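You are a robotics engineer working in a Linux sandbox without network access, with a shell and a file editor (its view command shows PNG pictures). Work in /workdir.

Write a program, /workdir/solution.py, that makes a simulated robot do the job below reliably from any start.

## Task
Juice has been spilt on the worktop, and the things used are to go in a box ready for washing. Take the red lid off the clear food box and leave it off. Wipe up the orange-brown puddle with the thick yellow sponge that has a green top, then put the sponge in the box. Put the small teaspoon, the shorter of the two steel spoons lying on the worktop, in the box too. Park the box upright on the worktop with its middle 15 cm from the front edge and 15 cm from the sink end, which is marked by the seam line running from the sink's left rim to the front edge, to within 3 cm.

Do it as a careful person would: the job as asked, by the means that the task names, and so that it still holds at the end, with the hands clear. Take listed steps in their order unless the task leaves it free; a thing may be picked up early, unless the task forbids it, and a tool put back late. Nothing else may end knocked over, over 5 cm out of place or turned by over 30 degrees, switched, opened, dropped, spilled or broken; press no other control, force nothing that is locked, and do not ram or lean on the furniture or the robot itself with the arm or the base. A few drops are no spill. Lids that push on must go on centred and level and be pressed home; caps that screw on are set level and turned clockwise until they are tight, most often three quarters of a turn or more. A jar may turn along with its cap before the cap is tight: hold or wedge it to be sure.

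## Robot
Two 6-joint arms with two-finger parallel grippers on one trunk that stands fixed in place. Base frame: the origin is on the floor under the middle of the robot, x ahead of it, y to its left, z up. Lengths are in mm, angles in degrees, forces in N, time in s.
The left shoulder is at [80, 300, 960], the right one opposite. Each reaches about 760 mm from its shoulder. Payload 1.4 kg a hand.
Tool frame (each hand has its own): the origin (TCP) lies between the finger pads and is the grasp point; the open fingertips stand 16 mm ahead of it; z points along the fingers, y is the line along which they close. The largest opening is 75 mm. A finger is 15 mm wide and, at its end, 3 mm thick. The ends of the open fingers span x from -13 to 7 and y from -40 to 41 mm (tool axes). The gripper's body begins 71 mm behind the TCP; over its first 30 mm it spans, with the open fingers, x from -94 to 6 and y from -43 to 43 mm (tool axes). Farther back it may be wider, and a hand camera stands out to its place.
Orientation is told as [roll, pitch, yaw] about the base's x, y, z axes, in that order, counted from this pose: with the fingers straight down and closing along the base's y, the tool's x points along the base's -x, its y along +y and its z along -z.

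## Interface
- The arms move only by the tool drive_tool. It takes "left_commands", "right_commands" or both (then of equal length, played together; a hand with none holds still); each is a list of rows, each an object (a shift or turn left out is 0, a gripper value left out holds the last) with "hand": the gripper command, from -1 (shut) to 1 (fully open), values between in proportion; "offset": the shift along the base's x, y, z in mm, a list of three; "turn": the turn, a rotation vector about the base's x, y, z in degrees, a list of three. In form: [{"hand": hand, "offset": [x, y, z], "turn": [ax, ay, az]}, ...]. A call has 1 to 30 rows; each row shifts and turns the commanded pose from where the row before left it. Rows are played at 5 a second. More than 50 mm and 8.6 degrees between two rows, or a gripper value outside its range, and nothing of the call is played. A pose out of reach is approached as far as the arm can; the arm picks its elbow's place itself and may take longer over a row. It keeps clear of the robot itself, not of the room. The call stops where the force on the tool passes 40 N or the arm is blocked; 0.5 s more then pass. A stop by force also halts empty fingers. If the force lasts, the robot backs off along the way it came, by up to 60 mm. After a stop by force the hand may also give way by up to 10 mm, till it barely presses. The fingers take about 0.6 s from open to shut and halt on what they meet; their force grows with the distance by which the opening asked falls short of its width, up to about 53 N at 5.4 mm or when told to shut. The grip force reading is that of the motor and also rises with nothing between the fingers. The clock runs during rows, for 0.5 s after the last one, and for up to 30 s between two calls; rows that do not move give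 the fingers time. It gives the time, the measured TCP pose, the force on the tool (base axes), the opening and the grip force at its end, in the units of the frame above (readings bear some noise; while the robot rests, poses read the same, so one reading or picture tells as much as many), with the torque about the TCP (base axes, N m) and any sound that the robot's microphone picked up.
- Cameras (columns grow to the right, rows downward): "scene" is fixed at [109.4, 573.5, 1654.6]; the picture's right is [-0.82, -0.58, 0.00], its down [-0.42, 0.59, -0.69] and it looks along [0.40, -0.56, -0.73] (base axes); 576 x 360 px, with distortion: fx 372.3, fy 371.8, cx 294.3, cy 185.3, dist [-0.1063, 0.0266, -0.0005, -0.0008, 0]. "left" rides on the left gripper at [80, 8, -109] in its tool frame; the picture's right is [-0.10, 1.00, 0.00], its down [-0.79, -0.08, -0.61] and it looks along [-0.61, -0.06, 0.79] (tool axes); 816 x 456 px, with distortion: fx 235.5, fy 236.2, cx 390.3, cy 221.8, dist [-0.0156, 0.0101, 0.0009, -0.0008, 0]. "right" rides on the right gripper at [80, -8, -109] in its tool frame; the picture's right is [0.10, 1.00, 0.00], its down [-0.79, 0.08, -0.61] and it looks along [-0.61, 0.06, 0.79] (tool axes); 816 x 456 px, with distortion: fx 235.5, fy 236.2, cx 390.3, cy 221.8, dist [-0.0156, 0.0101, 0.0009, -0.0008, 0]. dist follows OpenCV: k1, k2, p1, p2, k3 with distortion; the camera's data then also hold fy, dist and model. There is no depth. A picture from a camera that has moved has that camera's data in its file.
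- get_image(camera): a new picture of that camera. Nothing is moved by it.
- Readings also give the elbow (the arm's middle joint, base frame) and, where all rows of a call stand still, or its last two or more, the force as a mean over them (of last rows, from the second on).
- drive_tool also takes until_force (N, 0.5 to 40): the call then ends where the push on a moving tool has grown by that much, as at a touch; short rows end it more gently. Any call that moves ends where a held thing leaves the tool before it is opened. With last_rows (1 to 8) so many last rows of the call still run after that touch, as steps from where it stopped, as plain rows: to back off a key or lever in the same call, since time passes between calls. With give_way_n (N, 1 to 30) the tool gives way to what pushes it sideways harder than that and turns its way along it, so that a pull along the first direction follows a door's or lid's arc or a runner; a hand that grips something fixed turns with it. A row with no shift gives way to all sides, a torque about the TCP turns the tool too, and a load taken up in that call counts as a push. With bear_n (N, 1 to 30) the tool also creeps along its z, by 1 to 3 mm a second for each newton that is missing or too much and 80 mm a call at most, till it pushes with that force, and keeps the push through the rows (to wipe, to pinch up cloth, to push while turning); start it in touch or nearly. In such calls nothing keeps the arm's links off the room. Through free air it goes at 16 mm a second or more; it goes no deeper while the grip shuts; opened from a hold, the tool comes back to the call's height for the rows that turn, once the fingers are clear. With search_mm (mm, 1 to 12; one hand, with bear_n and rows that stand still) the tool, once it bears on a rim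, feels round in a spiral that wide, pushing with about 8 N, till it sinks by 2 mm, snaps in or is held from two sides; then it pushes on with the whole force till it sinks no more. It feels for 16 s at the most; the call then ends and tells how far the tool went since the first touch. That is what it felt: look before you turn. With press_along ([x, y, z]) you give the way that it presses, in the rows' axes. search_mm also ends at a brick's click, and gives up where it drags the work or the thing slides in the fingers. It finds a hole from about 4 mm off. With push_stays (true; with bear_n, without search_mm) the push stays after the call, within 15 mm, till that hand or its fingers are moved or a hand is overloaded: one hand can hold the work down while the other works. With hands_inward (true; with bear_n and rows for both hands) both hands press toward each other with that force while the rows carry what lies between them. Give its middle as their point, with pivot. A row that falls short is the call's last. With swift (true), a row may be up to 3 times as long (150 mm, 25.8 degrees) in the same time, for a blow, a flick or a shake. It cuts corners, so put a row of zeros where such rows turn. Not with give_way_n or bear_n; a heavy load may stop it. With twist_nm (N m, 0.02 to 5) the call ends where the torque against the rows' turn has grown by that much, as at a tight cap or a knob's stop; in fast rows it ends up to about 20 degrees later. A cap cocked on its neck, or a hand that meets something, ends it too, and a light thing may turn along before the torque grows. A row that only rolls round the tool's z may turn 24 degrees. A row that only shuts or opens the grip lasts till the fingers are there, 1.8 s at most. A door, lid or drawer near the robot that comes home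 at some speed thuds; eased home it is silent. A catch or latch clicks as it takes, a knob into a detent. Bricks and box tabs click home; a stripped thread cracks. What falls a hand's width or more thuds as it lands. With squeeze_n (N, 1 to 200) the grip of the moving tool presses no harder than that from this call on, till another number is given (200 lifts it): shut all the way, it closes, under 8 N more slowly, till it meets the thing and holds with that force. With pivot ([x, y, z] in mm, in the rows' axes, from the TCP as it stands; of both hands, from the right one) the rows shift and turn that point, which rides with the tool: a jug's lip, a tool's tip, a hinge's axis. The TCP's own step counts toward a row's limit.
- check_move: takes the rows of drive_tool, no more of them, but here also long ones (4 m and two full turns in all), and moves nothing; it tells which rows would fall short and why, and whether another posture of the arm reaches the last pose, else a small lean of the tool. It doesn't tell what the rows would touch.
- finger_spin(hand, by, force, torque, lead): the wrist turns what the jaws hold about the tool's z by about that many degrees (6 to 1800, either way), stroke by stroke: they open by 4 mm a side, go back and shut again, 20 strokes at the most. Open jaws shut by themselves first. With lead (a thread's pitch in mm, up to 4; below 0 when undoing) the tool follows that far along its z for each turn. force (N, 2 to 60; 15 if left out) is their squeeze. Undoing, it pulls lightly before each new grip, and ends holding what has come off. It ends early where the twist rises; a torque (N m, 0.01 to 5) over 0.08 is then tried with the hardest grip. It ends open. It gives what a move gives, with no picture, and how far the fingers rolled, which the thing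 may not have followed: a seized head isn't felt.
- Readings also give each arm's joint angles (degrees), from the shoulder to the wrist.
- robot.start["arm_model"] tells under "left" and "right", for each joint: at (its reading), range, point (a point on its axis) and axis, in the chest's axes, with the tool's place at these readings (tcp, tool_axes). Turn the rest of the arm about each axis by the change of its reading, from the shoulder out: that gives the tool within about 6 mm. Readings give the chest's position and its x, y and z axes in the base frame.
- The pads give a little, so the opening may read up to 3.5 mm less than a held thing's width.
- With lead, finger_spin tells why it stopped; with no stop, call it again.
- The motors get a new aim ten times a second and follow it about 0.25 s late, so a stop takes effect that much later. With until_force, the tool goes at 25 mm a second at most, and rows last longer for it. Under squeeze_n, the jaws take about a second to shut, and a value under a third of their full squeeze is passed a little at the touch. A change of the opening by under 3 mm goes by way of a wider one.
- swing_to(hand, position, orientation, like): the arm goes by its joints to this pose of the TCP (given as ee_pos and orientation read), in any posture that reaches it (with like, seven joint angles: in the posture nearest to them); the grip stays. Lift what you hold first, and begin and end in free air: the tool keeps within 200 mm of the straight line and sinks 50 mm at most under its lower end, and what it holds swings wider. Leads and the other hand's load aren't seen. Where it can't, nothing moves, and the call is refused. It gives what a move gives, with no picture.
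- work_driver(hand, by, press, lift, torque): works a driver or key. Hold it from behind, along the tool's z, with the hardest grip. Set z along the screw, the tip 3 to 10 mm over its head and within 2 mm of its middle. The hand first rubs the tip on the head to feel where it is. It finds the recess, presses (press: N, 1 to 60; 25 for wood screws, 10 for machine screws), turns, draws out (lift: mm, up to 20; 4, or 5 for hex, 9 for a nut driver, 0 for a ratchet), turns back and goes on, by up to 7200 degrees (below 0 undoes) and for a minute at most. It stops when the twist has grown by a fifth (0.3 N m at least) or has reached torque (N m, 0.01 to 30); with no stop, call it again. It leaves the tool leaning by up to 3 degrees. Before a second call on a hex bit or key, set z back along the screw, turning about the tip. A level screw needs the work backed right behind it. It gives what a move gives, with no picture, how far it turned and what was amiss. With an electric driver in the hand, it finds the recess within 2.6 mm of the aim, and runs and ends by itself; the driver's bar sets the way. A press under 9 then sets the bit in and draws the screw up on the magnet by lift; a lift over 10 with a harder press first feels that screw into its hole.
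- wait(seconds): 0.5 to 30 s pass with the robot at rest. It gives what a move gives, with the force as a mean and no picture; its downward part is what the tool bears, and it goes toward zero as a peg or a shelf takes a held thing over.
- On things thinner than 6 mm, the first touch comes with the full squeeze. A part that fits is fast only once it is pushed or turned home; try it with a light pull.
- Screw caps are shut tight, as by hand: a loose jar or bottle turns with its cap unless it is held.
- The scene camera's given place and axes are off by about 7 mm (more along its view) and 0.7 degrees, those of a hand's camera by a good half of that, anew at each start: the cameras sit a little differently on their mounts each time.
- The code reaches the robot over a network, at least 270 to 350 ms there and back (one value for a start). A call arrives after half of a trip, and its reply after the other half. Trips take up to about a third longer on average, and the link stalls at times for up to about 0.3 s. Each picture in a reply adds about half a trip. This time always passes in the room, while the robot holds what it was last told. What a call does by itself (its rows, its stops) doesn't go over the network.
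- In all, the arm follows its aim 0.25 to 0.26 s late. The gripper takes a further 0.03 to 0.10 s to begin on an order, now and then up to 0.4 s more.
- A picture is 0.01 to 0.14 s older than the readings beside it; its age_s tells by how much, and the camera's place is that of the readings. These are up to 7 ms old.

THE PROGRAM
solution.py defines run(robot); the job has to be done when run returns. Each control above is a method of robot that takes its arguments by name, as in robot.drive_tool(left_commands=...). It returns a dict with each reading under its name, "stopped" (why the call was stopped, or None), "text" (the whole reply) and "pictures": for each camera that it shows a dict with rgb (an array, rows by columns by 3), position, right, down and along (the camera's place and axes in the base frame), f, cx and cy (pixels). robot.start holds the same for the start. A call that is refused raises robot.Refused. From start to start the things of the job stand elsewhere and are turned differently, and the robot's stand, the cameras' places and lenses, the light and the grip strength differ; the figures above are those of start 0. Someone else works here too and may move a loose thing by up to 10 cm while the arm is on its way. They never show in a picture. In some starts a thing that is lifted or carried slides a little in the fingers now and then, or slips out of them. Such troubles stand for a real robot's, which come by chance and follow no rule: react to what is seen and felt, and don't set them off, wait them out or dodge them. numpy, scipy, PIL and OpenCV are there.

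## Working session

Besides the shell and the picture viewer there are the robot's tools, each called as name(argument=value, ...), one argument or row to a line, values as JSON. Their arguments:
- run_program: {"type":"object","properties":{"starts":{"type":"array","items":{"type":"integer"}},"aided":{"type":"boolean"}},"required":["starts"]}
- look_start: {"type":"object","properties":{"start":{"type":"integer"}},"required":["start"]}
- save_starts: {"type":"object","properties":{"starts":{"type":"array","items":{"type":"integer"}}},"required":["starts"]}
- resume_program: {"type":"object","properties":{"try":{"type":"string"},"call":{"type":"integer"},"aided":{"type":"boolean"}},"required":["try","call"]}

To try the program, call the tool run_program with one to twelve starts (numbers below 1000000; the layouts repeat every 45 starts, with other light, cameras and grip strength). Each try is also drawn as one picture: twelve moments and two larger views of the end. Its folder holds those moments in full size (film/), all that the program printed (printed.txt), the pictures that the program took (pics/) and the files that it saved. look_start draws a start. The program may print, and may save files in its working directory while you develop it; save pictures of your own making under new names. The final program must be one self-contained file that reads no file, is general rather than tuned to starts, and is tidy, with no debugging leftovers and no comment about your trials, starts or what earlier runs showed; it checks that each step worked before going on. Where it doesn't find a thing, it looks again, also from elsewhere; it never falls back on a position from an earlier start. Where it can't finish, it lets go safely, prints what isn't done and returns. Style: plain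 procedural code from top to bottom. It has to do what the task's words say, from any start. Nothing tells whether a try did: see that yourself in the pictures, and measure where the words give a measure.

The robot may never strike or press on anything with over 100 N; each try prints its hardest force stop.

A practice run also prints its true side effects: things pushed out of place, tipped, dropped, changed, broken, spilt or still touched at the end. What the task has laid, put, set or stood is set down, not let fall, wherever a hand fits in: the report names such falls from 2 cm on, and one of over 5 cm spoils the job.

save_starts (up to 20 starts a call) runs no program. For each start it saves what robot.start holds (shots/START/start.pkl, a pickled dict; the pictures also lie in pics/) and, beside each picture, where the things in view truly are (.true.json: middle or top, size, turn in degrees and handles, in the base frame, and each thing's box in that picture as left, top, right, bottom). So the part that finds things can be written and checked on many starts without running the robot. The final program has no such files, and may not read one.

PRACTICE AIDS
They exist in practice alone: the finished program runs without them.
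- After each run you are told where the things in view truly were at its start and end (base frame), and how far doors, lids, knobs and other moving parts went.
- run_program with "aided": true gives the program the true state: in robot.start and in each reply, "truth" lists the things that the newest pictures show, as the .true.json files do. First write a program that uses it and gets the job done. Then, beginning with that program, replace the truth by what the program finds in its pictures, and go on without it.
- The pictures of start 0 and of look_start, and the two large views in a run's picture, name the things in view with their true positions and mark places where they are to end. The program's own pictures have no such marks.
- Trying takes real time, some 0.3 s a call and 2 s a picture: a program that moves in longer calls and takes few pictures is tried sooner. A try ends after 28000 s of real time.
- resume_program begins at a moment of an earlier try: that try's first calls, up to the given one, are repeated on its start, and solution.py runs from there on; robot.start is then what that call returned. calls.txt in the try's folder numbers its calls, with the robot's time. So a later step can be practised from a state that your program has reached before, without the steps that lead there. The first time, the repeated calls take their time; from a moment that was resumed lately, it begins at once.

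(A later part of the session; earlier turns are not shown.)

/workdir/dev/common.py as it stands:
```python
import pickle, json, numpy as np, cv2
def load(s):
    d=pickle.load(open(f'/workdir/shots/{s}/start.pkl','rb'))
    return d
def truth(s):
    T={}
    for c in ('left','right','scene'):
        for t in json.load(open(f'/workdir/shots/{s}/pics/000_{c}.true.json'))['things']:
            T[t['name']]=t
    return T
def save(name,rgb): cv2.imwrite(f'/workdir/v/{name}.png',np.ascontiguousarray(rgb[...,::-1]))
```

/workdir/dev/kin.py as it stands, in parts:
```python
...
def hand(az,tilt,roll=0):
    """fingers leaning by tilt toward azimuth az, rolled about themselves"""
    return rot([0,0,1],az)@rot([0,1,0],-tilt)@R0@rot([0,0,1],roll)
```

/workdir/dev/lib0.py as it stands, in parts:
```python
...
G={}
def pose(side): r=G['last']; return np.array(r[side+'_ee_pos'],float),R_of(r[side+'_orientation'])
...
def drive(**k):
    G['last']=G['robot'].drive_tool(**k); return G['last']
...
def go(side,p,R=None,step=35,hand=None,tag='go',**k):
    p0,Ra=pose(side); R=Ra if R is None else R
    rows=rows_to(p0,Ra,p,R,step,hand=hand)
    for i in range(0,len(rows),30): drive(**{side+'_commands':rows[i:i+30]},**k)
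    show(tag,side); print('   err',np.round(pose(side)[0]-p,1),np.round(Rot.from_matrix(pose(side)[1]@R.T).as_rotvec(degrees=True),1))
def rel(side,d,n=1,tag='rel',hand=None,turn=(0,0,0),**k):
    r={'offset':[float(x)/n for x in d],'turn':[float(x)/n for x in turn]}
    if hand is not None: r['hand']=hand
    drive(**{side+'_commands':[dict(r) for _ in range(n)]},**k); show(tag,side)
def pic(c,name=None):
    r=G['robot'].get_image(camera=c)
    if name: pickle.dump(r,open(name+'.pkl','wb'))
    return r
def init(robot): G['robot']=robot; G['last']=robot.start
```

run_program(
  starts=[0],
  aided=true,
)

```text
start 0: the program ran to its end; ended at 27 s after 23 calls; force stops 0; side effects: sponge was laid on the spill, not wiped over it; picture: runs/005_start0/film.png
truly, at the start (base frame, mm): food box middle [620.0, 50.0, 930.0], turned 0.0 degrees; sponge middle [670.0, -160.0, 916.0]; teaspoon middle [616.0, 291.0, 907.0], turned 78.0 degrees; worktop top [760.0, 520.0, 900.0], turned -90.0 degrees; scouring pad middle [530.0, 400.0, 905.0]; top kitchen drawer middle [622.0, 85.0, 777.0], slid to 0.0 (shut 0.0, open 475.0); lid middle [620.0, 50.0, 959.0], turned 0.0 degrees; mug middle [510.0, 684.0, 954.0], turned -90.0 degrees
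truly, at the end (base frame, mm): food box middle [620.0, 50.0, 930.0], turned 0.0 degrees; sponge middle [670.0, -160.0, 916.0]; teaspoon middle [616.0, 291.0, 907.0], turned 78.0 degrees; worktop top [760.0, 520.0, 900.0], turned -90.0 degrees; lid middle [620.0, 50.0, 959.0], turned 0.0 degrees; top kitchen drawer middle [622.0, 85.0, 777.0], slid to 0.0 (shut 0.0, open 475.0); scouring pad middle [530.0, 400.0, 905.0]; second kitchen drawer middle [622.0, 85.0, 634.0], slid to 0.0 (shut 0.0, open 475.0); dish brush middle [875.0, 0.0, 920.0], turned 82.0 degrees; slim teaspoon middle [831.0, -374.0, 826.0], turned 1.0 degrees; slim teaspoon middle [832.0, -383.0, 826.0], turned 12.0 degrees; patterned fork middle [839.0, -411.0, 833.0], turned 47.0 degrees; patterned spoon middle [849.0, -410.0, 833.0], turned 60.0 degrees
truly, parts that move: top kitchen drawer slides from 0 (shut) to 475 (open) mm: 0 at the start, 0 to 0 on the way, 0 at the end; second kitchen drawer slides from 0 (shut) to 475 (open) mm: 0 at the start, 0 to 0 on the way, 0 at the end
1] F [-3.7, 0.6, -2.7] op 75.0 0.0 stop None ["left joints allow a turn about the tool's z of: [120.0, -120.0]"]
rel        t=6.4 l [314.6, 303.1, 1033.9] [0.4, -0.6, 0.1] F [-4.1, -0.3, -2.1] op 75.0 0.1 stop None ["left joints allow a turn about the tool's z of: [0.0, 0.0]"]
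rel        t=7.4 l [313.6, 303.0, 1033.0] [0.4, -0.3, 0.1] F [4.2, -0.7, 2.4] op 75.0 0.1 stop None ["left joints allow a turn about the tool's z of: [120.0, -120.0]"]
rel        t=8.5 l [308.2, 302.8, 1033.8] [0.4, -0.4, 0.0] F [0.1, -0.7, 0.1] op 75.0 0.1 stop None ["left joints allow a turn about the tool's z of: [110.0, -110.0]"]
rel        t=10.4 r [304.1, -298.8, 1032.9] [0.6, -0.1, 0.1] F [-5.9, 0.3, -4.6] op 75.0 0.1 stop None ["right joints allow a turn about the tool's z of: [110.0, -110.0]"]
go         t=12.6 l [508.8, 199.9, 1087.8] [0.3, -28.5, -14.5] F [-8.9, 2.5, -9.0] op 75.0 0.1 stop None ["left joints allow a turn about the tool's z of: [120.0, -120.0]"]
   err [ 8.8 -0.1  7.8] [-0.6 -3.5  0.6]
dict_keys(['stopped', 'text', 'taken', 'truth', 'pictures']) taken
go         t=14.2 l [506.1, 199.6, 1075.7] [0.3, -26.1, -14.8] F [-4.2, 2.3, -5.5] op 75.0 0.0 stop None ['left hand out of reach, approached as far as the arm can: row 1 (row 1: joint 4 at its end (1 is at the shoulder); short by 7.0 mm and 3.0 degrees)', "left joints allow a turn about the tool's z of: [120.0, -120.0]"]
   err [ 6.1 -0.4 -4.3] [-0.  -1.1  0.3]
go         t=16.2 l [467.0, 61.6, 1025.9] [-0.6, -23.2, -10.7] F [4.5, -2.7, 4.0] op 75.0 0.0 stop None ["left joints allow a turn about the tool's z of: [140.0, -100.0]"]
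   err [-13.    1.6   5.9] [-0.2  1.9 -0.9]
go         t=19.3 r [479.0, -203.6, 1022.8] [-0.5, -29.3, 29.8] F [-7.2, -1.6, -5.4] op 75.0 0.1 stop None ["right joints allow a turn about the tool's z of: [140.0, -100.0]"]
   err [-1.  -3.6  2.8] [-0.7  0.4 -0.4]
go         t=21.5 r [533.0, -150.4, 981.2] [0.2, -40.4, 50.1] F [-9.3, -1.8, -2.8] op 75.0 0.1 stop None ["right joints allow a turn about the tool's z of: [150.0, -80.0]"]
   err [ 3.  -0.4  1.2] [ 0.4 -0.1  0.2]
go         t=23.5 l [452.3, 149.4, 995.7] [0.8, -24.4, -9.7] F [7.6, -4.0, 2.2] op 75.0 0.0 stop None ["left joints allow a turn about the tool's z of: [130.0, -110.0]"]
   err [ 2.3 -0.6 -4.3] [0.8 0.5 0.6]
go         t=25.0 l [497.6, 73.4, 984.3] [-0.7, -35.8, -10.2] F [-7.3, 5.4, -4.3] op 75.0 0.1 stop None ["left joints allow a turn about the tool's z of: [140.0, -100.0]"]
   err [-2.4  3.4  4.3] [-0.7 -0.7 -0.6]
```

```bash
cd /workdir/runs/005_start0; ls . pics film; head -c 5000 printed.txt; cat calls.txt | cut -c1-200 | head -30
```

```text
.:
a.pkl
b.pkl
b2.pkl
c.pkl
calls.txt
d.pkl
e.pkl
f.pkl
f2.pkl
film
film.png
pics
printed.txt
solution.py

film:
00_0s.png
01_5s.png
02_5s.png
03_10s.png
04_16s.png
05_16s.png
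06_17s.png
07_17s.png
08_24s.png
09_26s.png
10_26s.png
11_27s.png

pics:
000_left.json
000_left.png
000_right.json
000_right.png
000_scene.json
000_scene.png
012_left.json
012_left.png
016_left.json
016_left.png
017_scene.json
017_scene.png
019_right.json
019_right.png
021_right.json
021_right.png
025_left.json
025_left.png
026_right.json
026_right.png
027_scene.json
027_scene.png
/workdir/runs/005_start0 True
[{'name': 'food box', 'centre': [620.0, 50.0, 930.0], 'size': [162.0, 90.0, 61.0], 'yaw': 0.0, 'tilt': 0, 'foot_top_z': [900.0, 961.0]}, {'name': 'sponge', 'centre': [670.0, -160.0, 916.0], 'corners': [[719.0, -182.0, 903.0], [671.0, -106.0, 903.0], [621.0, -138.0, 917.0], [669.0, -214.0, 929.0]], 'top_z': 932.0}, {'name': 'teaspoon', 'centre': [616.0, 291.0, 907.0], 'size': [140.0, 29.0, 14.0], 'yaw': 78.0, 'tilt': 0, 'foot_top_z': [900.0, 914.0], 'handles': [[612.0, 272.0, 907.0]]}, {'name': 'worktop', 'top': [760.0, 520.0, 900.0], 'size': [1480.0, 700.0], 'yaw': -90.0}, {'name': 'scouring pad', 'centre': [530.0, 400.0, 905.0], 'corners': [[563.0, 342.0, 905.0], [563.0, 458.0, 906.0], [497.0, 458.0, 906.0], [497.0, 342.0, 906.0]], 'top_z': 909.0}, {'name': 'top kitchen drawer', 'centre': [622.0, 85.0, 777.0], 'handles': [[375.0, 85.0, 795.0]], 'moves': 'slides', 'axis': [-1.0, 0.0, 0.0], 'now': 0.0, 'shut_open': [0.0, 475.0]}, {'name': 'lid', 'centre': [620.0, 50.0, 959.0], 'size': [170.0, 98.0, 17.0], 'yaw': 0.0, 'tilt': 0, 'foot_top_z': [951.0, 968.0]}, {'name': 'mug', 'centre': [510.0, 684.0, 954.0], 'size': [129.0, 97.0, 108.0], 'yaw': -90.0, 'tilt': 0, 'foot_top_z': [900.0, 1008.0]}]
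rel        t=1.8 l [306.1, 303.2, 1034.1] [0.4, -0.4, 0.1] F [-3.9, -0.3, -3.0] op 75.0 0.1 stop None ["left joints allow a turn about the tool's z of: [110.0, -110.0]"]
dict_keys(['stopped', 'text', 'time', 'left_ee_pos', 'left_orientation', 'left_force', 'left_torque', 'left_opening', 'left_gripper_force', 'left_joint angles', 'left_elbow', 'right_ee_pos', 'right_orientation', 'right_force', 'right_torque', 'right_opening', 'right_gripper_force', 'right_joint angles', 'right_elbow', "left joints allow a turn about the tool's z of", 'chest position', 'chest axes', 'truth', 'pictures']) dict_keys([])
time: 1.8
left_ee_pos: [306.1, 303.2, 1034.1]
left_orientation: [0.4, -0.4, 0.1]
left_force: [-3.9, -0.3, -3.0]
left_torque: [0.02, -0.07, 0.01]
left_opening: 75.0
left_gripper_force: 0.1
left_joint angles: [-0.4, 4.7, 0.0, 87.3, 87.6, 90.4, -0.3]
left_elbow: [101.1, 300.2, 1223.0]
right_ee_pos: [305.6, -299.4, 884.6]
right_orientation: [0.6, -0.1, 0.0]
right_force: [0.1, -0.2, -0.6]
right_torque: [-0.01, 0.02, -0.01]
right_opening: 75.0
right_gripper_force: 0.0
right_joint angles: [-0.2, 7.9, 0.0, 118.4, 53.7, 89.4, -0.3]
right_elbow: [116.0, -300.1, 1220.9]
left joints allow a turn about the tool's z of: [110.0, -110.0]
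chest position: [0.1, -0.0, 960.1]
chest axes: [[1.0, 0.0, 0.0], [0.0, 1.0, 0.0], [0.0, 0.0, 1.0]]
rel        t=3.0 l [306.2, 303.2, 1034.2] [0.4, -0.5, 0.1] F [-3.2, -0.5, -2.5] op 75.0 0.1 stop None ["left joints allow a turn about the tool's z of: [110.0, -110.0]"]
rel        t=4.3 l [306.2, 303.2, 1034.2] [0.4, -0.5, 0.1] F [-2.1, -0.6, -2.4] op 75.0 0.1 stop None ["left joints allow a turn about the tool's z of: [110.0, -110.0]"]
rel        t=5.3 l [310.4, 303.2, 1033.9] [0.4, -0.5, 0.1] F [-3.7, 0.6, -2.7] op 75.0 0.0 stop None ["left joints allow a turn about the tool's z of: [120.0, -120.0]"]
rel        t=6.4 l [314.6, 303.1, 1033.9] [0.4, -0.6, 0.1] F [-4.1, -0.3, -2.1] op 75.0 0.1 stop None ["left joints allow a turn about the tool's z of: [0.0, 0.0]"]
rel        t=7.4 l [313.6, 303.0, 1033.0] [0.4, -0.3, 0.1] F [4.2, -0.7, 2.4] op 75.0 0.1 stop None ["left joints allow a turn about the tool's z of: [120.0, -120.0]"]
rel        t=8.5 l [308.2, 302.8, 1033.8] [0.4, -0.4, 0.0] F [0.1, -0.7, 0.1] op 75.0 0.1 stop None ["left joints allow a turn about the tool's z of: [110.0, -110.0]"]
rel        t=10.4 r [304.1, -298.8, 1032.9] [0.6, -0.1, 0.1] F [-5.9, 0.3, -4.6] op 75.0 0.1 stop None ["right joints allow a turn about the tool's z of: [110.0, -110.0]"]
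go         t=12.6 l [508.8, 199.9, 1087.8] [0.3, -28.5, -14.5] F [-8.9, 2.5, -9.0] op 75.0 0.1 stop None ["left joints allow a turn about the tool's z of: [120.0, -120.0]"]
   err [ 8.8 -0.1  7.8] [-0.6 -3.5  0.6]
dict_keys(['stopped', 'text', 'taken', 'truth', 'pictures']) taken
go         t=14.2 l [506.1, 199.6, 1075.7] [0.3, -26.1, -14.8] F [-4.2, 2.3, -5.5] op 75.0 0.0 stop None ['left hand out of reach, approached as far as the arm can: row 1 (row 1: joint 4 at its end (1 is at the shoulder); short by 7.0 mm and 3.0 degrees)', "left joints allow a turn about the tool's z of: [120.0, -120.0]"]
   err [ 6.1 -0.4 -4.3] [-0.  -1.1  0.3]
go         t=16.2 l [467.0, 61.6, 1025.9] [-0.6, -23.2, -10.7] F [4.5, -2.7, 4.0] op 75.0 0.0 stop None ["left joints allow a turn about the tool's z of: [140.0, -100.0]"]
   err [-13.    1.6   5.9] [-0.2  1.9 -0.9]
go         t=19.3 r [479.0, -203.6, 1022.8] [-0.5, -29.3, 29.8] F [-7.2, -1.6, -5.4] op 75.0 0.1 stop None ["right joints allow a turn about the tool's z of: [140.0, -100.0]"]
   err [-1.  -3.6  2.8] [-0.7  0.4 -0.4]
go         t=21.5 r [533.0, -150.4, 981.2] [0.2, -40.4, 50.1] F [-9.3, -1.8, -2.8] op 75.0 0.1 stop None ["right joints allow a turn about the tool's z of: [150.01 1.8 s drive_tool
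2 3.0 s drive_tool
3 4.3 s drive_tool
4 5.3 s drive_tool
5 6.4 s drive_tool
6 7.4 s drive_tool
7 8.5 s drive_tool
8 10.4 s drive_tool
9 12.6 s drive_tool
10 13.0 s get_image
11 14.2 s drive_tool
12 16.2 s drive_tool
13 16.6 s get_image
14 17.1 s get_image
15 19.3 s drive_tool
16 19.7 s get_image
17 21.5 s drive_tool
18 21.9 s get_image
19 23.5 s drive_tool
20 25.0 s drive_tool
21 25.3 s get_image
22 25.9 s get_image
23 26.4 s get_image
```

View /workdir/runs/005_start0/film.png

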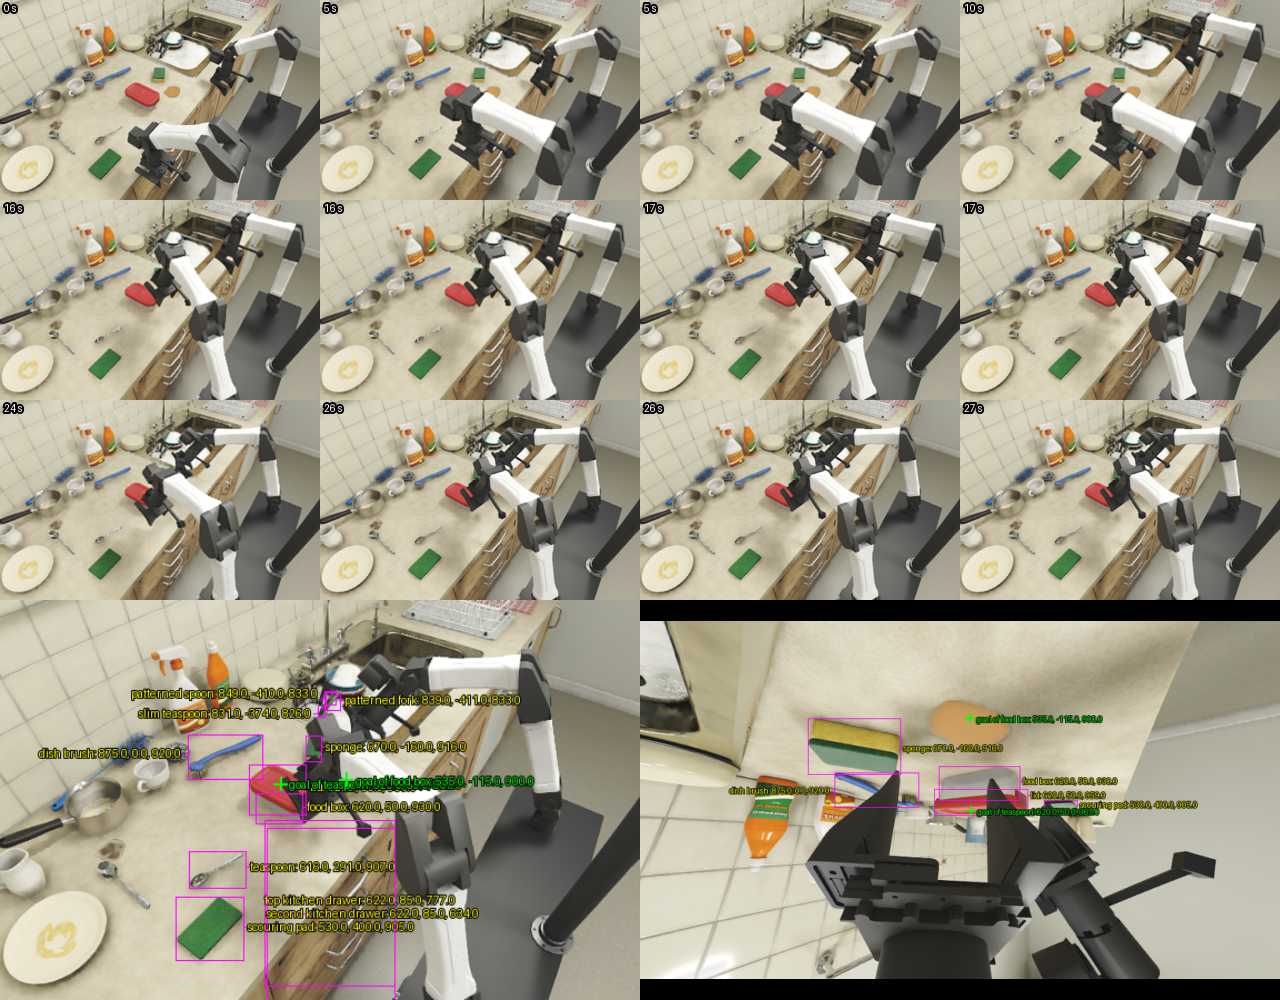

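```bash
cd /workdir/runs/005_start0/pics; python3 -c "
import cv2,numpy as np
f=lambda n: cv2.imread(n+'.png')[::-1,::-1]
cv2.imwrite('/workdir/v/a.png',np.vstack([np.hstack([f('012_left'),f('016_left')]),np.hstack([f('025_left'),f('021_right')])]))"
```

```text
(no output)
```

View /workdir/v/a.png

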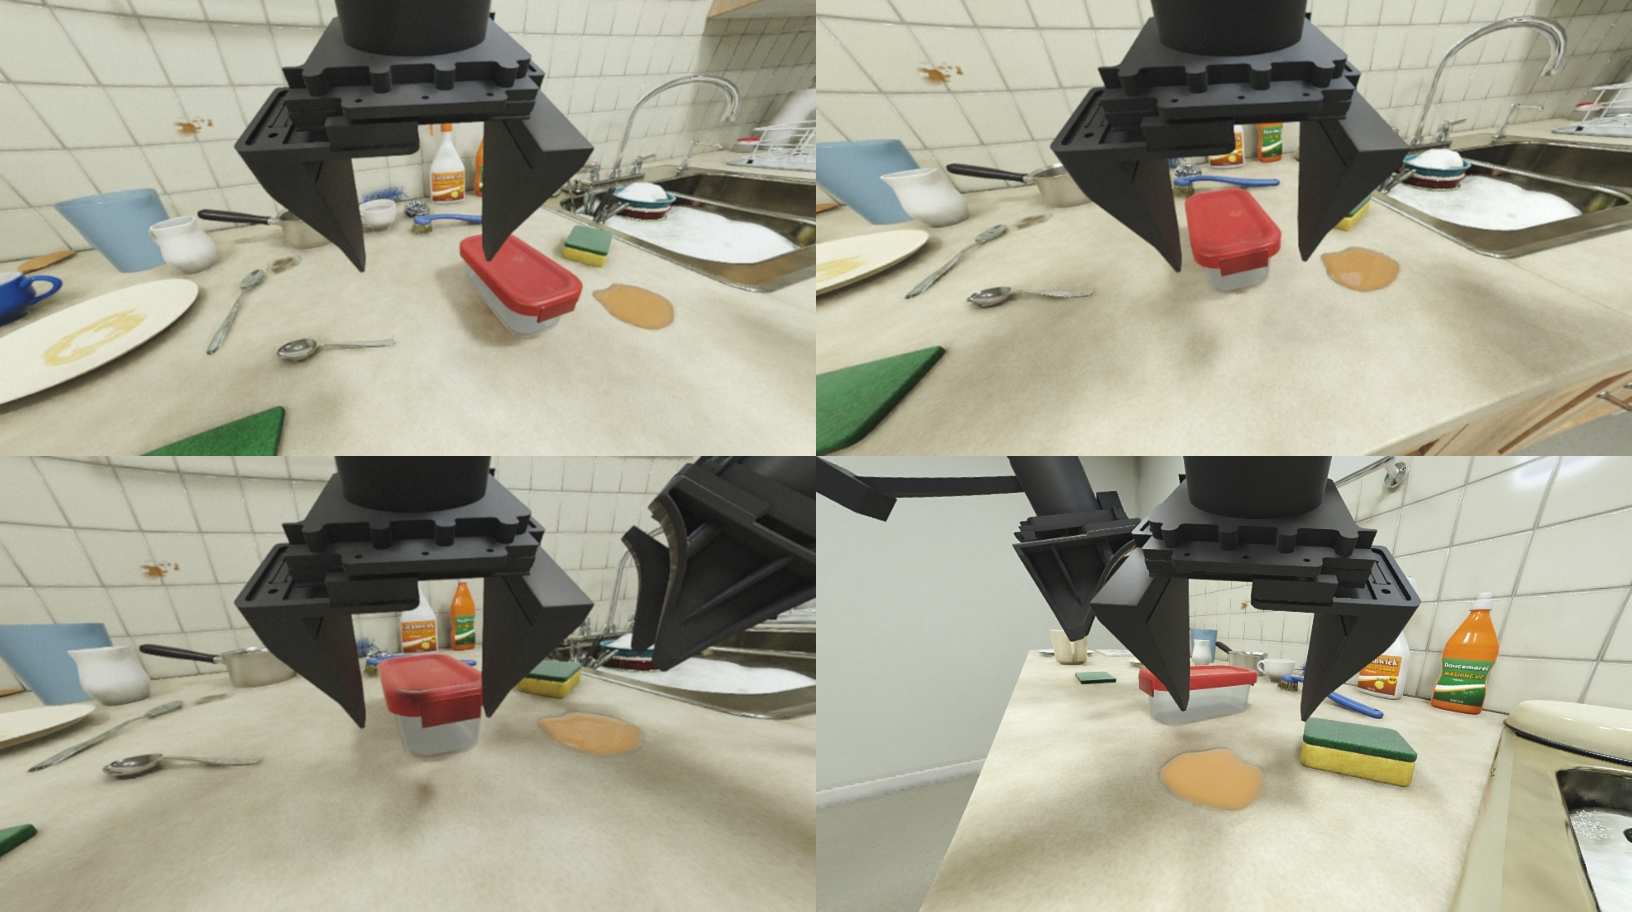

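```bash
cd /workdir/runs/005_start0/pics; python3 -c "
import cv2,numpy as np
f=lambda n: cv2.imread(n+'.png')[::-1,::-1]
def c(n,x,y,w=160,h=120): return cv2.resize(f(n)[y-h//2:y+h//2,x-w//2:x+w//2],(800,600),interpolation=cv2.INTER_CUBIC)
cv2.imwrite('/workdir/v/a.png',np.vstack([np.hstack([c('012_left',520,285),c('016_left',420,240)]),np.hstack([c('025_left',430,250),c('019_right',470,230,240,180)])]))"
```

```text
(no output)
```

View /workdir/v/a.png

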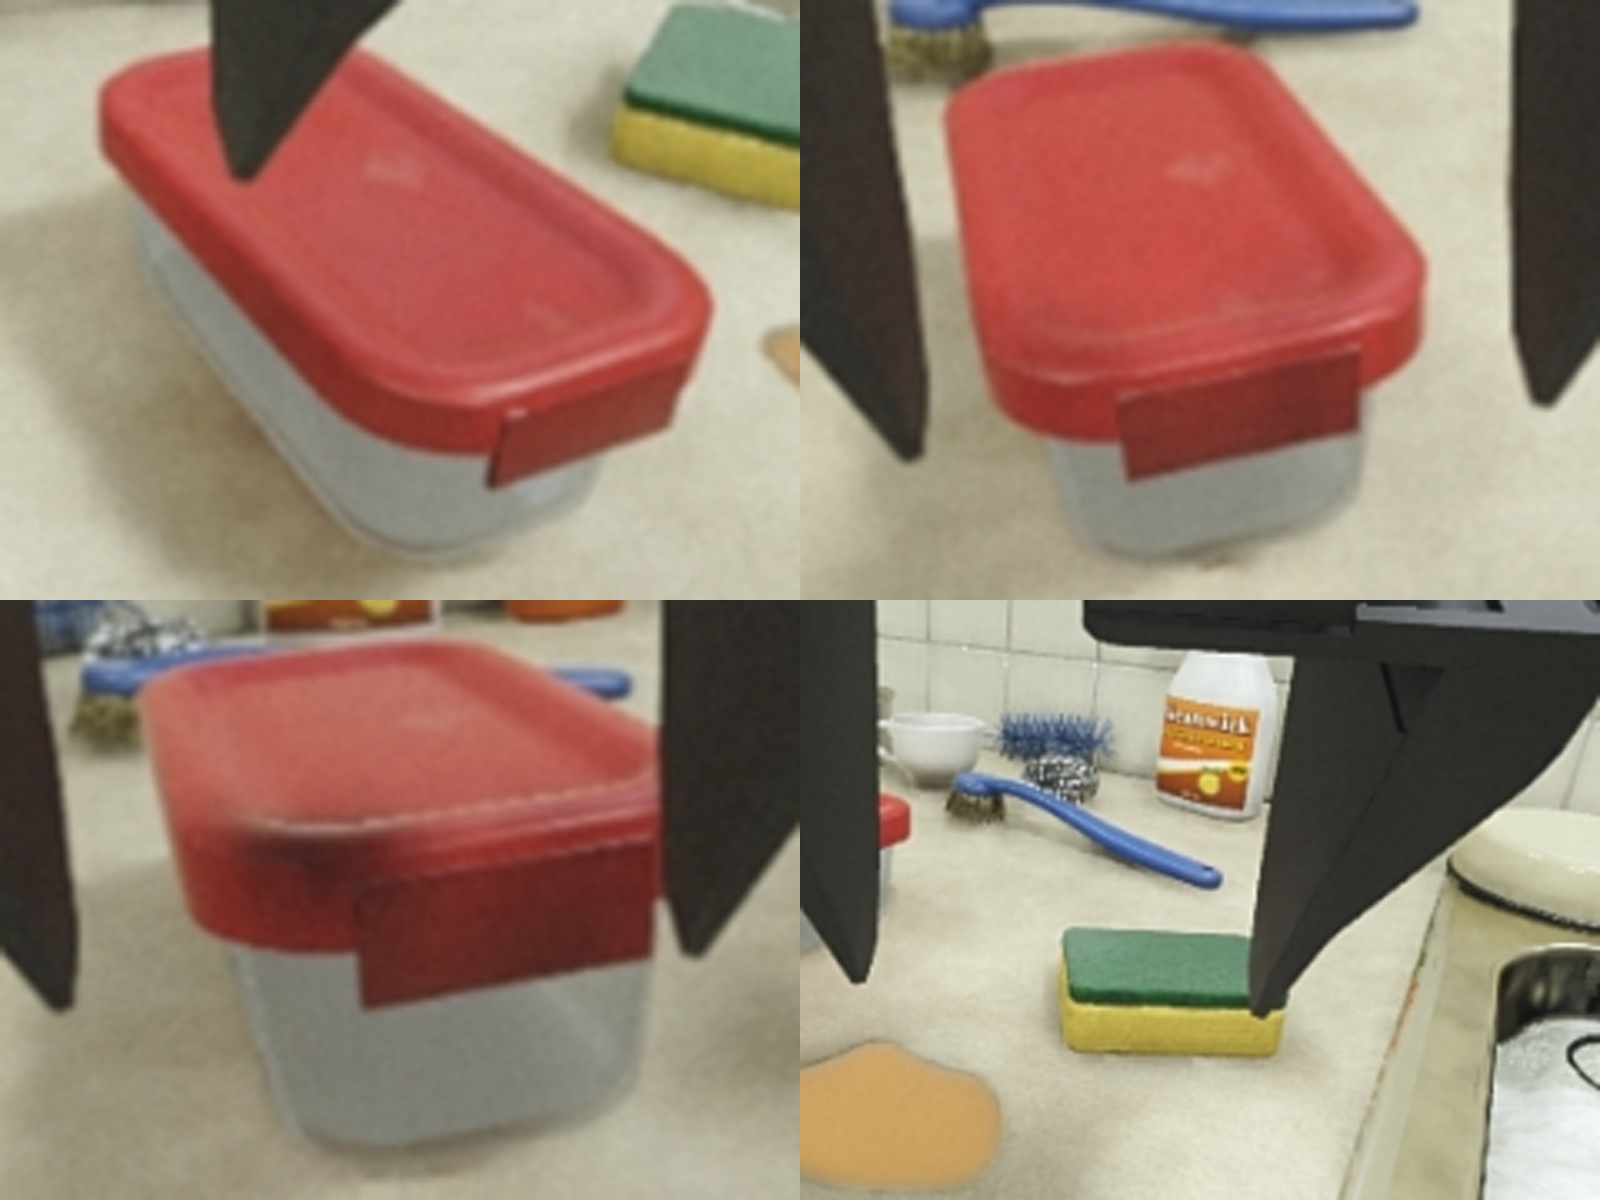

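```bash
cd /workdir/dev; python3 -c "
from common import *
import json
out=[]
for s in (2,12,27,25,22,41):
    im=load(s)['pictures']['scene']['rgb']; b=[t for t in json.load(open(f'../shots/{s}/pics/000_scene.true.json'))['things'] if t['name']=='food box'][0]['box']
    x,y=(b[0]+b[2])//2,(b[1]+b[3])//2-8
    out.append(cv2.resize(im[y-45:y+45,x-55:x+55],(550,450),interpolation=cv2.INTER_CUBIC))
f=lambda n: cv2.imread('../runs/005_start0/pics/'+n+'.png')[::-1,::-1,::-1]
z=cv2.resize(f('021_right')[195:280,300:465],(825,425),interpolation=cv2.INTER_CUBIC)
z2=cv2.resize(f('026_right')[195:280,300:465],(825,425),interpolation=cv2.INTER_CUBIC)
save('a',np.vstack([np.hstack(out[:3]),np.hstack(out[3:]),np.hstack([z,z2])]))
"
```

```text
(no output)
```

View /workdir/v/a.png

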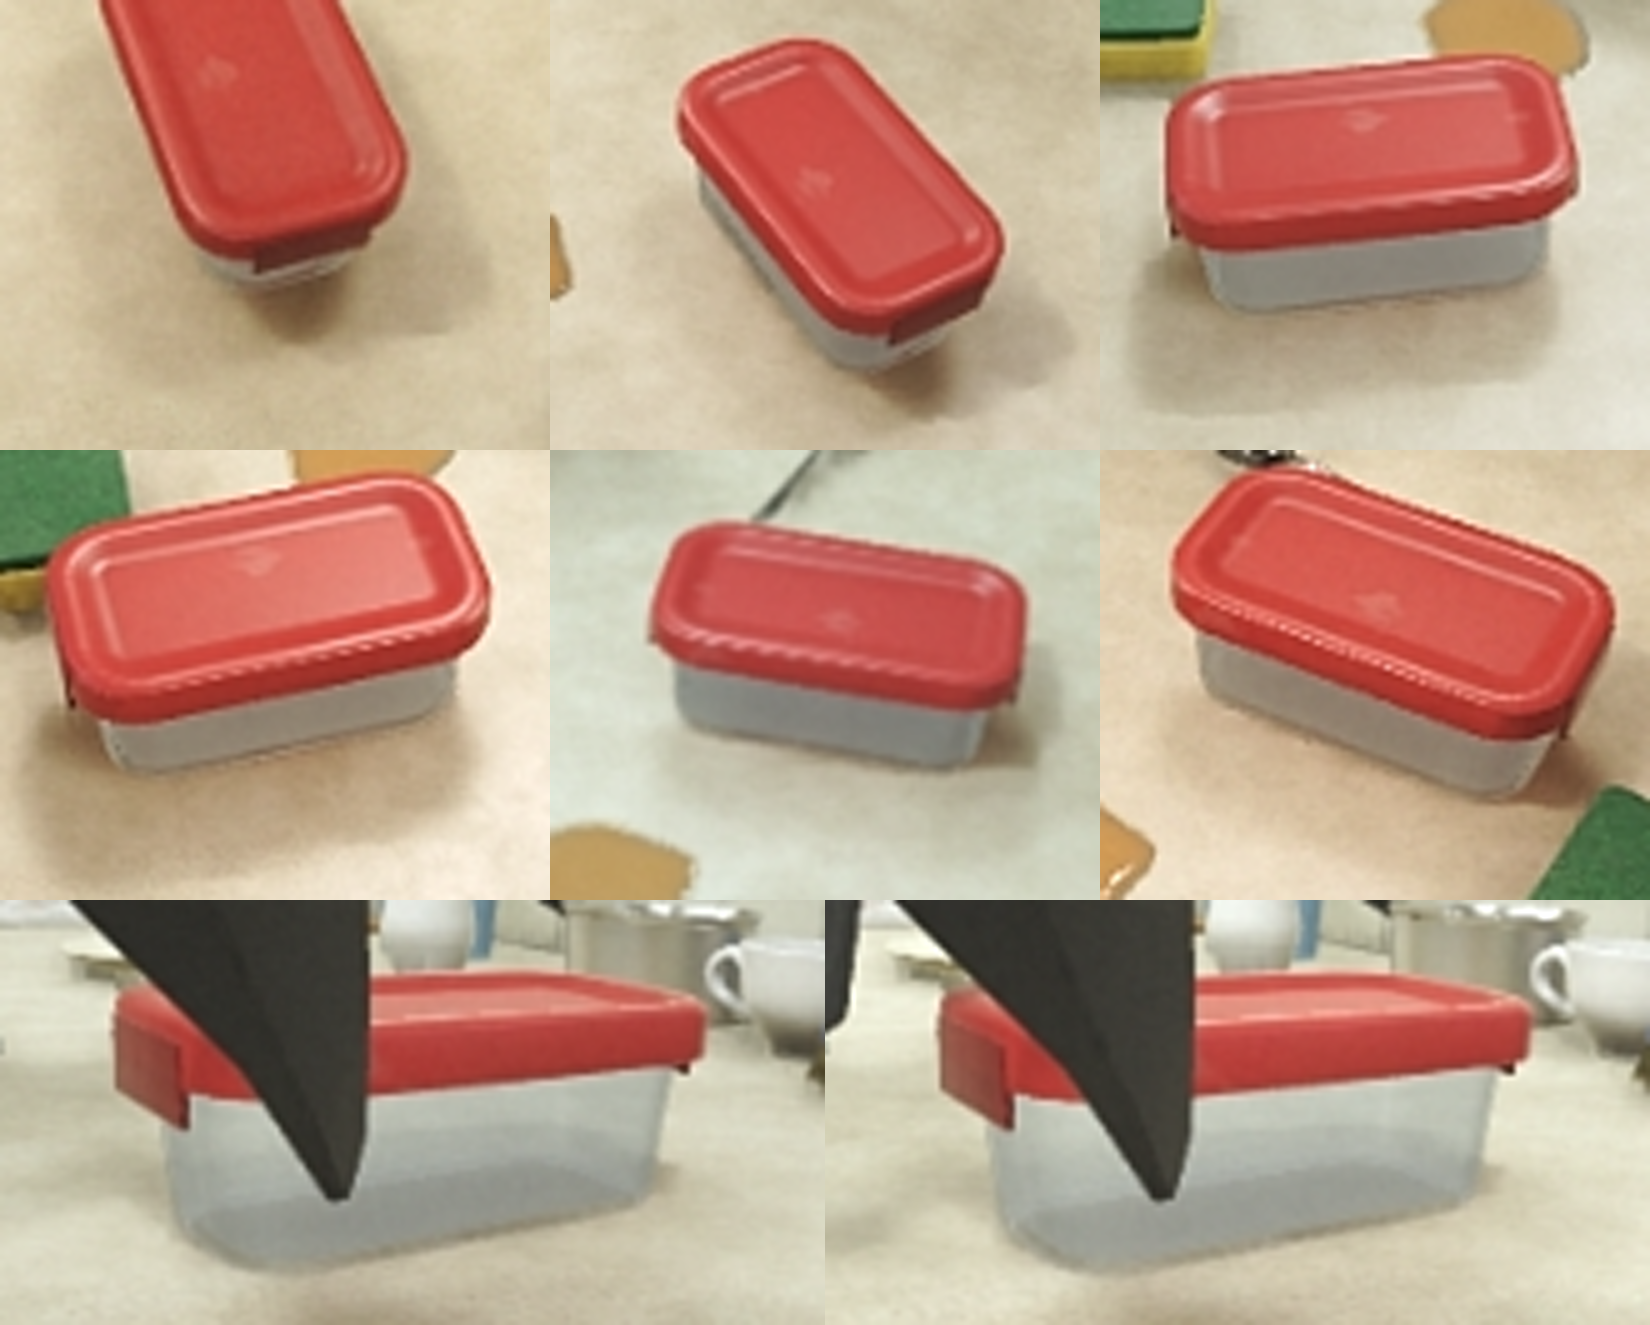

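```bash
cd /workdir/dev; cat > vis0.py <<'E'
from scipy.optimize import least_squares
def cam_of(p):
    K=np.array([[p['f'],0,p['cx']],[0,p.get('fy',p['f']),p['cy']],[0,0,1.]])
    A=np.array([p['right'],p['down'],p['along']],float).T; u,_,v=np.linalg.svd(A)
    return dict(rgb=p['rgb'],K=K,dist=np.array(p.get('dist',np.zeros(5)),float),R=u@v,t=np.array(p['position'],float))
def undist(c,px): return cv2.undistortPoints(np.asarray(px,float).reshape(-1,1,2),c['K'],c['dist']).reshape(-1,2)
def project(c,P):
    q=(np.asarray(P,float).reshape(-1,3)-c['t'])@c['R']; x,y=q[:,0]/q[:,2],q[:,1]/q[:,2]; r=x*x+y*y; k1,k2,p1,p2,k3=c['dist']
    g=1+r*(k1+r*(k2+r*k3))
    return np.c_[x*g+2*p1*x*y+p2*(r+2*x*x),y*g+p1*(r+2*y*y)+2*p2*x*y]*[c['K'][0,0],c['K'][1,1]]+c['K'][:2,2]
def on_plane(c,px,z):
    d=np.c_[undist(c,px),np.ones(len(np.atleast_2d(px)))]@c['R'].T
    return c['t']+d*((z-c['t'][2])/d[:,2:])
def ring(l,w,r,z,n=6):
    out=[]
    for k,(sx,sy) in enumerate([(1,1),(-1,1),(-1,-1),(1,-1)]):
        a=np.radians(np.linspace(0,90,n)+90*k); out.append(np.c_[sx*(l/2-r)+r*np.cos(a),sy*(w/2-r)+r*np.sin(a),np.full(n,z)])
    return np.vstack(out)
def cuboid(x,y,z): return np.array([[a,b,c] for a in x for b in y for c in z],float)
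def lid_model(r=26,tw=25,tz=-15,tx=88):
    return [np.vstack([ring(170,98,r,-8.5),ring(170,98,r,3),ring(168,96,r-1,6.5),ring(162,90,r-4,8.5)]),cuboid((-tx,-85),(-tw,tw),(tz,4)),cuboid((tx,85),(-tw,tw),(tz,4))]
def hull_dist(P,q):
    h=P[cv2.convexHull(P.astype(np.float32),returnPoints=False)[:,0]]; e=np.roll(h,-1,0)-h
    n=np.c_[e[:,1],-e[:,0]]/np.maximum(np.linalg.norm(e,axis=1),1e-9)[:,None]
    return (q@n.T-(h*n).sum(1)).max(1)
def red_mask(rgb):
    f=cv2.GaussianBlur(rgb.astype(np.float32),(0,0),0.6); R,Gn,B=f[...,0],f[...,1],f[...,2]
    return ((R-Gn)>0.3*R)&(R>55)&((Gn-B)<0.35*(R-Gn))
def outline(c,mask,bad):
    cs,_=cv2.findContours(mask.astype(np.uint8),cv2.RETR_EXTERNAL,cv2.CHAIN_APPROX_NONE)
    p=np.vstack([k[:,0] for k in cs if len(k)>25]); b=cv2.dilate(bad.astype(np.uint8),np.ones((7,7),np.uint8))>0
    b[:2]=b[-2:]=True; b[:,:2]=b[:,-2:]=True
    return p[~b[p[:,1],p[:,0]]]
def fit(c,px,model,t0,Rm,prior=(100,100,100,10,10,10)):
    q=undist(c,px)
    def res(v):
        Rr=Rot.from_rotvec(v[3:],degrees=True).as_matrix()@Rm; d=[]
        for P in model:
            X=(P@Rr.T+t0+v[:3]-c['t'])@c['R']; d.append(hull_dist(X[:,:2]/X[:,2:],q))
        return np.r_[np.min(d,0)*c['K'][0,0]+0.5,v/np.array(prior)*3]
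    s=least_squares(res,np.zeros(6),loss='soft_l1',f_scale=3,diff_step=None,x_scale=[1,1,1,.5,.5,.5])
    s=least_squares(res,s.x,loss='cauchy',f_scale=1,x_scale=[1,1,1,.5,.5,.5])
    return t0+s.x[:3],Rot.from_rotvec(s.x[3:],degrees=True).as_matrix()@Rm,np.mean(np.abs(s.fun[:-6]))
def lid_px(c,guess):
    m=red_mask(c['rgb']); n,lab,st,ce=cv2.connectedComponentsWithStats(m.astype(np.uint8))
    g=project(c,lid_model()[0]+guess); roi=np.zeros(m.shape,np.uint8); cv2.fillConvexPoly(roi,cv2.convexHull(g.astype(np.int32)),1); roi=cv2.dilate(roi,np.ones((41,41),np.uint8))>0
    keep=[i for i in range(1,n) if st[i,4]>60 and (roi[lab==i]).mean()>0.4]; m=np.isin(lab,keep)
    f=c['rgb'].astype(int); dark=(f.max(2)<95)&(f[...,0]-f[...,1]<22)
    return outline(c,m,cv2.erode(dark.astype(np.uint8),np.ones((3,3),np.uint8)))
E
cat > t1.py <<'E'
from common import *; from kin import *
exec(open('vis0.py').read())
ims=[];data=[]
for n in 'abedf':
    r=pickle.load(open(f'../runs/005_start0/{n}.pkl','rb')); k=list(r['pictures'])[0]; c=cam_of(r['pictures'][k])
    T=np.array([620,50,959.5]); px=lid_px(c,T)
    t,R,e=fit(c,px,lid_model(),T,np.eye(3)); data.append((c,px,t,R))
    print(n,k,np.round(t-T,1),np.round(Rot.from_matrix(R).as_rotvec(degrees=True),1),round(e,2),'cam err',np.round(R.T@(c['t']-t)+T-c['t'],1))
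    im=c['rgb'].copy(); m=px.mean(0).astype(int); im=cv2.resize(im[m[1]-60:m[1]+60,m[0]-80:m[0]+80],None,fx=4,fy=4,interpolation=cv2.INTER_CUBIC)
    for P in lid_model():
        h=cv2.convexHull(((project(c,P@R.T+t)-m+[80,60]+.5)*4).astype(np.int32)); cv2.polylines(im,[h],True,(0,255,0))
    for p in px: cv2.circle(im,tuple(((p-m+[80,60]+.5)*4).astype(int)),1,(0,0,255))
    ims.append(im[::-1,::-1])
print([t for t in r['truth']][:2])
save('a',np.vstack([np.hstack(ims[:2]),np.hstack(ims[2:4])]))
E
python3 t1.py
```

```text
a left [  7.1 -13.5   7.6] [-2.4 -2.2 -1.5] 0.34 cam err [-4.7 -0.3  9.6]
b left [  4.1 -12.8   5.5] [-2.5 -2.  -1.2] 0.46 cam err [-0.3  1.4  6. ]
e left [  1.1 -11.8   7.3] [-0.9 -2.  -2.1] 0.48 cam err [-1.   1.7  2.5]
d right [-0.2 24.2 -6.1] [ 0.3 -0.7  2.5] 0.51 cam err [-13.2 -16.3  10.2]
f right [ 0.5 25.1 -6.2] [ 0.4 -0.7  1.9] 0.5 cam err [-10.9 -18.8  10.5]
[{'name': 'food box', 'centre': [620.0, 50.0, 930.0], 'size': [162.0, 90.0, 61.0], 'yaw': 0.0, 'tilt': 0, 'foot_top_z': [900.0, 961.0]}, {'name': 'sponge', 'centre': [670.0, -160.0, 916.0], 'corners': [[719.0, -182.0, 903.0], [671.0, -106.0, 903.0], [621.0, -138.0, 917.0], [669.0, -214.0, 929.0]], 'top_z': 932.0}]
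```

View /workdir/v/a.png

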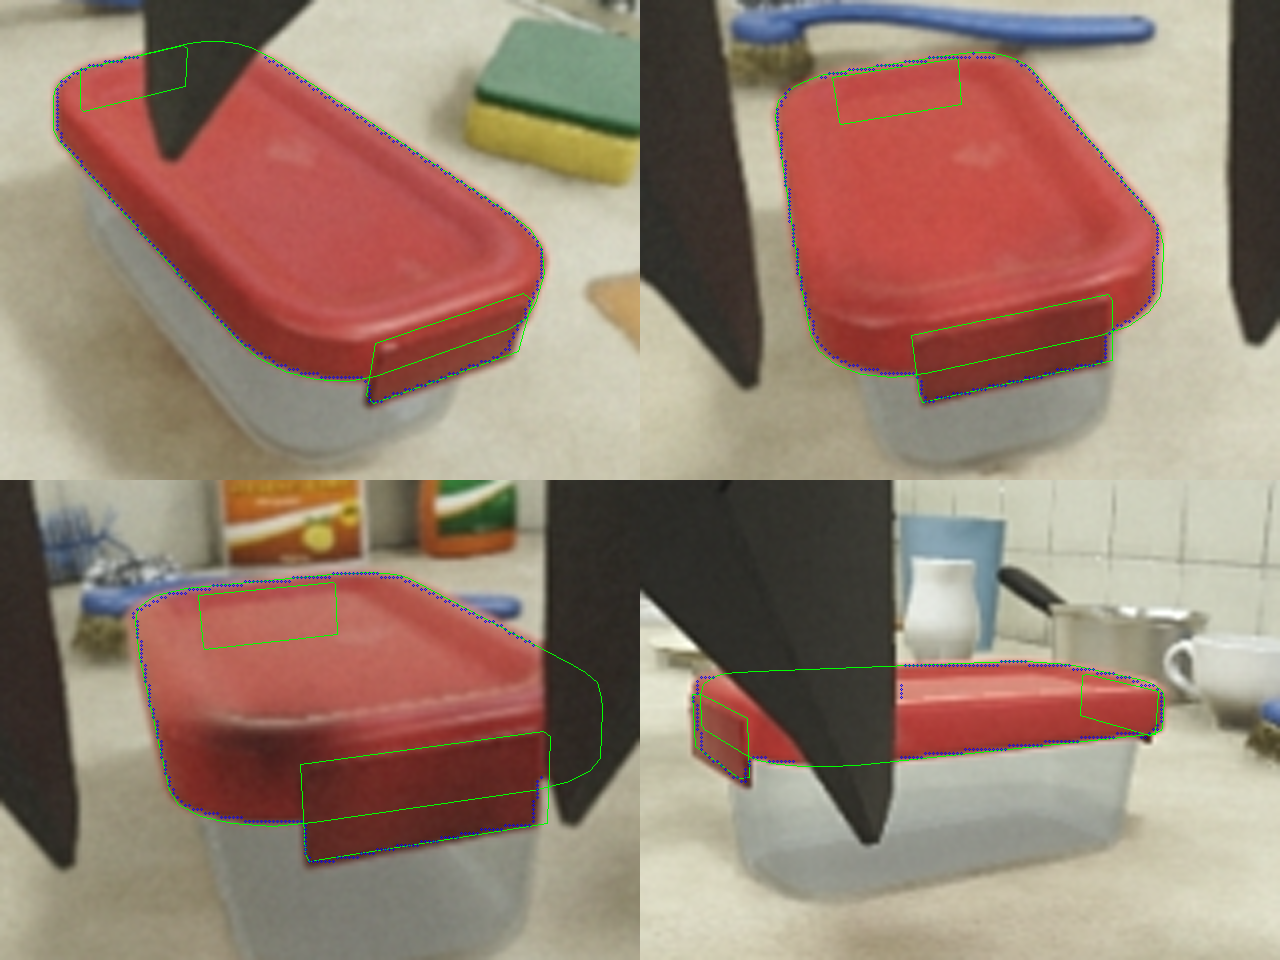

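```bash
cd /workdir/dev; cat >> lib0.py <<'E'
def tr(name,r=None):
    for t in (r or G['last']).get('truth',[]):
        if t['name']==name: return t
def see_lid(side,guess,name=None):
    r=pic(side,name); c=cam_of(r['pictures'][side]); px=lid_px(c,guess); t,R,e=fit(c,px,lid_model(),guess,np.eye(3))
    p,Rt=pose(side); print('   lid',side,np.round(t,1),np.round(Rot.from_matrix(R).as_rotvec(degrees=True),1),round(e,2),'tcp in lid',np.round(R.T@(p-t),1)); return t,R
def state(c='scene',name=None):
    r=pic(c,name)
    print('   TRUE',[(n,t['centre'],t.get('yaw'),t.get('tilt')) for n in ('lid','food box') for t in [tr(n,r)] if t])
E
cat > e.py <<'E'
def run(robot):
    init(robot)
    drive(left_commands=[{'offset':[0,0,30]}]*5,right_commands=[{'offset':[0,0,30]}]*5)
    go('right',[480,-200,1020],hand(30,30)); go('right',[520,-90,980],hand(70,35))
    go('left',[400,200,1060],hand(-10,50,45))
    go('left',[450,50,985],hand(0,88,90))
    T=np.array([620,50,959.5])
    t,R=see_lid('left',T)
    go('left',t+R@[-135,0,17],R@hand(0,90,90)); t,R=see_lid('left',t)
    go('left',t+R@[-120,0,17],R@hand(0,90,90)); t,R=see_lid('left',t)
    go('left',t+R@[-96,0,17],R@hand(0,90,90),step=8); see_lid('left',t); state('right')
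    for i in range(4):
        rel('left',[0,0,8],2); state('right')
    pic('left')
E
cat kin.py lib0.py vis0.py e.py > ../solution.py
cat > sheet.py <<'E'
import sys,glob,cv2,numpy as np
# sheet.py run pattern cols scale [x0 y0 x1 y1]
run=sorted(glob.glob(f'/workdir/runs/{sys.argv[1]}*'))[-1]
fs=[]
for pat in sys.argv[2].split(','): fs+=sorted(glob.glob(f'{run}/pics/*{pat}*.png'))
fs=[f for f in fs if '/000_' not in f]
cols=int(sys.argv[3]); sc=float(sys.argv[4]); ims=[]
for f in fs:
    im=cv2.imread(f)
    if 'scene' not in f: im=im[::-1,::-1]
    else: im=cv2.copyMakeBorder(cv2.resize(im,(730,456)),0,0,43,43,cv2.BORDER_CONSTANT)
    if len(sys.argv)>5: x0,y0,x1,y1=map(int,sys.argv[5:9]); im=im[y0:y1,x0:x1]
    im=cv2.resize(im,None,fx=sc,fy=sc,interpolation=cv2.INTER_CUBIC if sc>1 else cv2.INTER_AREA).copy(); cv2.putText(im,f.split('/')[-1][:-4],(3,14),0,.5,(255,0,0),1); ims.append(im)
while len(ims)%cols: ims.append(ims[0]*0)
cv2.imwrite('/workdir/v/a.png',np.vstack([np.hstack(ims[i:i+cols]) for i in range(0,len(ims),cols)])); print(len(fs))
E
```

```text
(no output)
```

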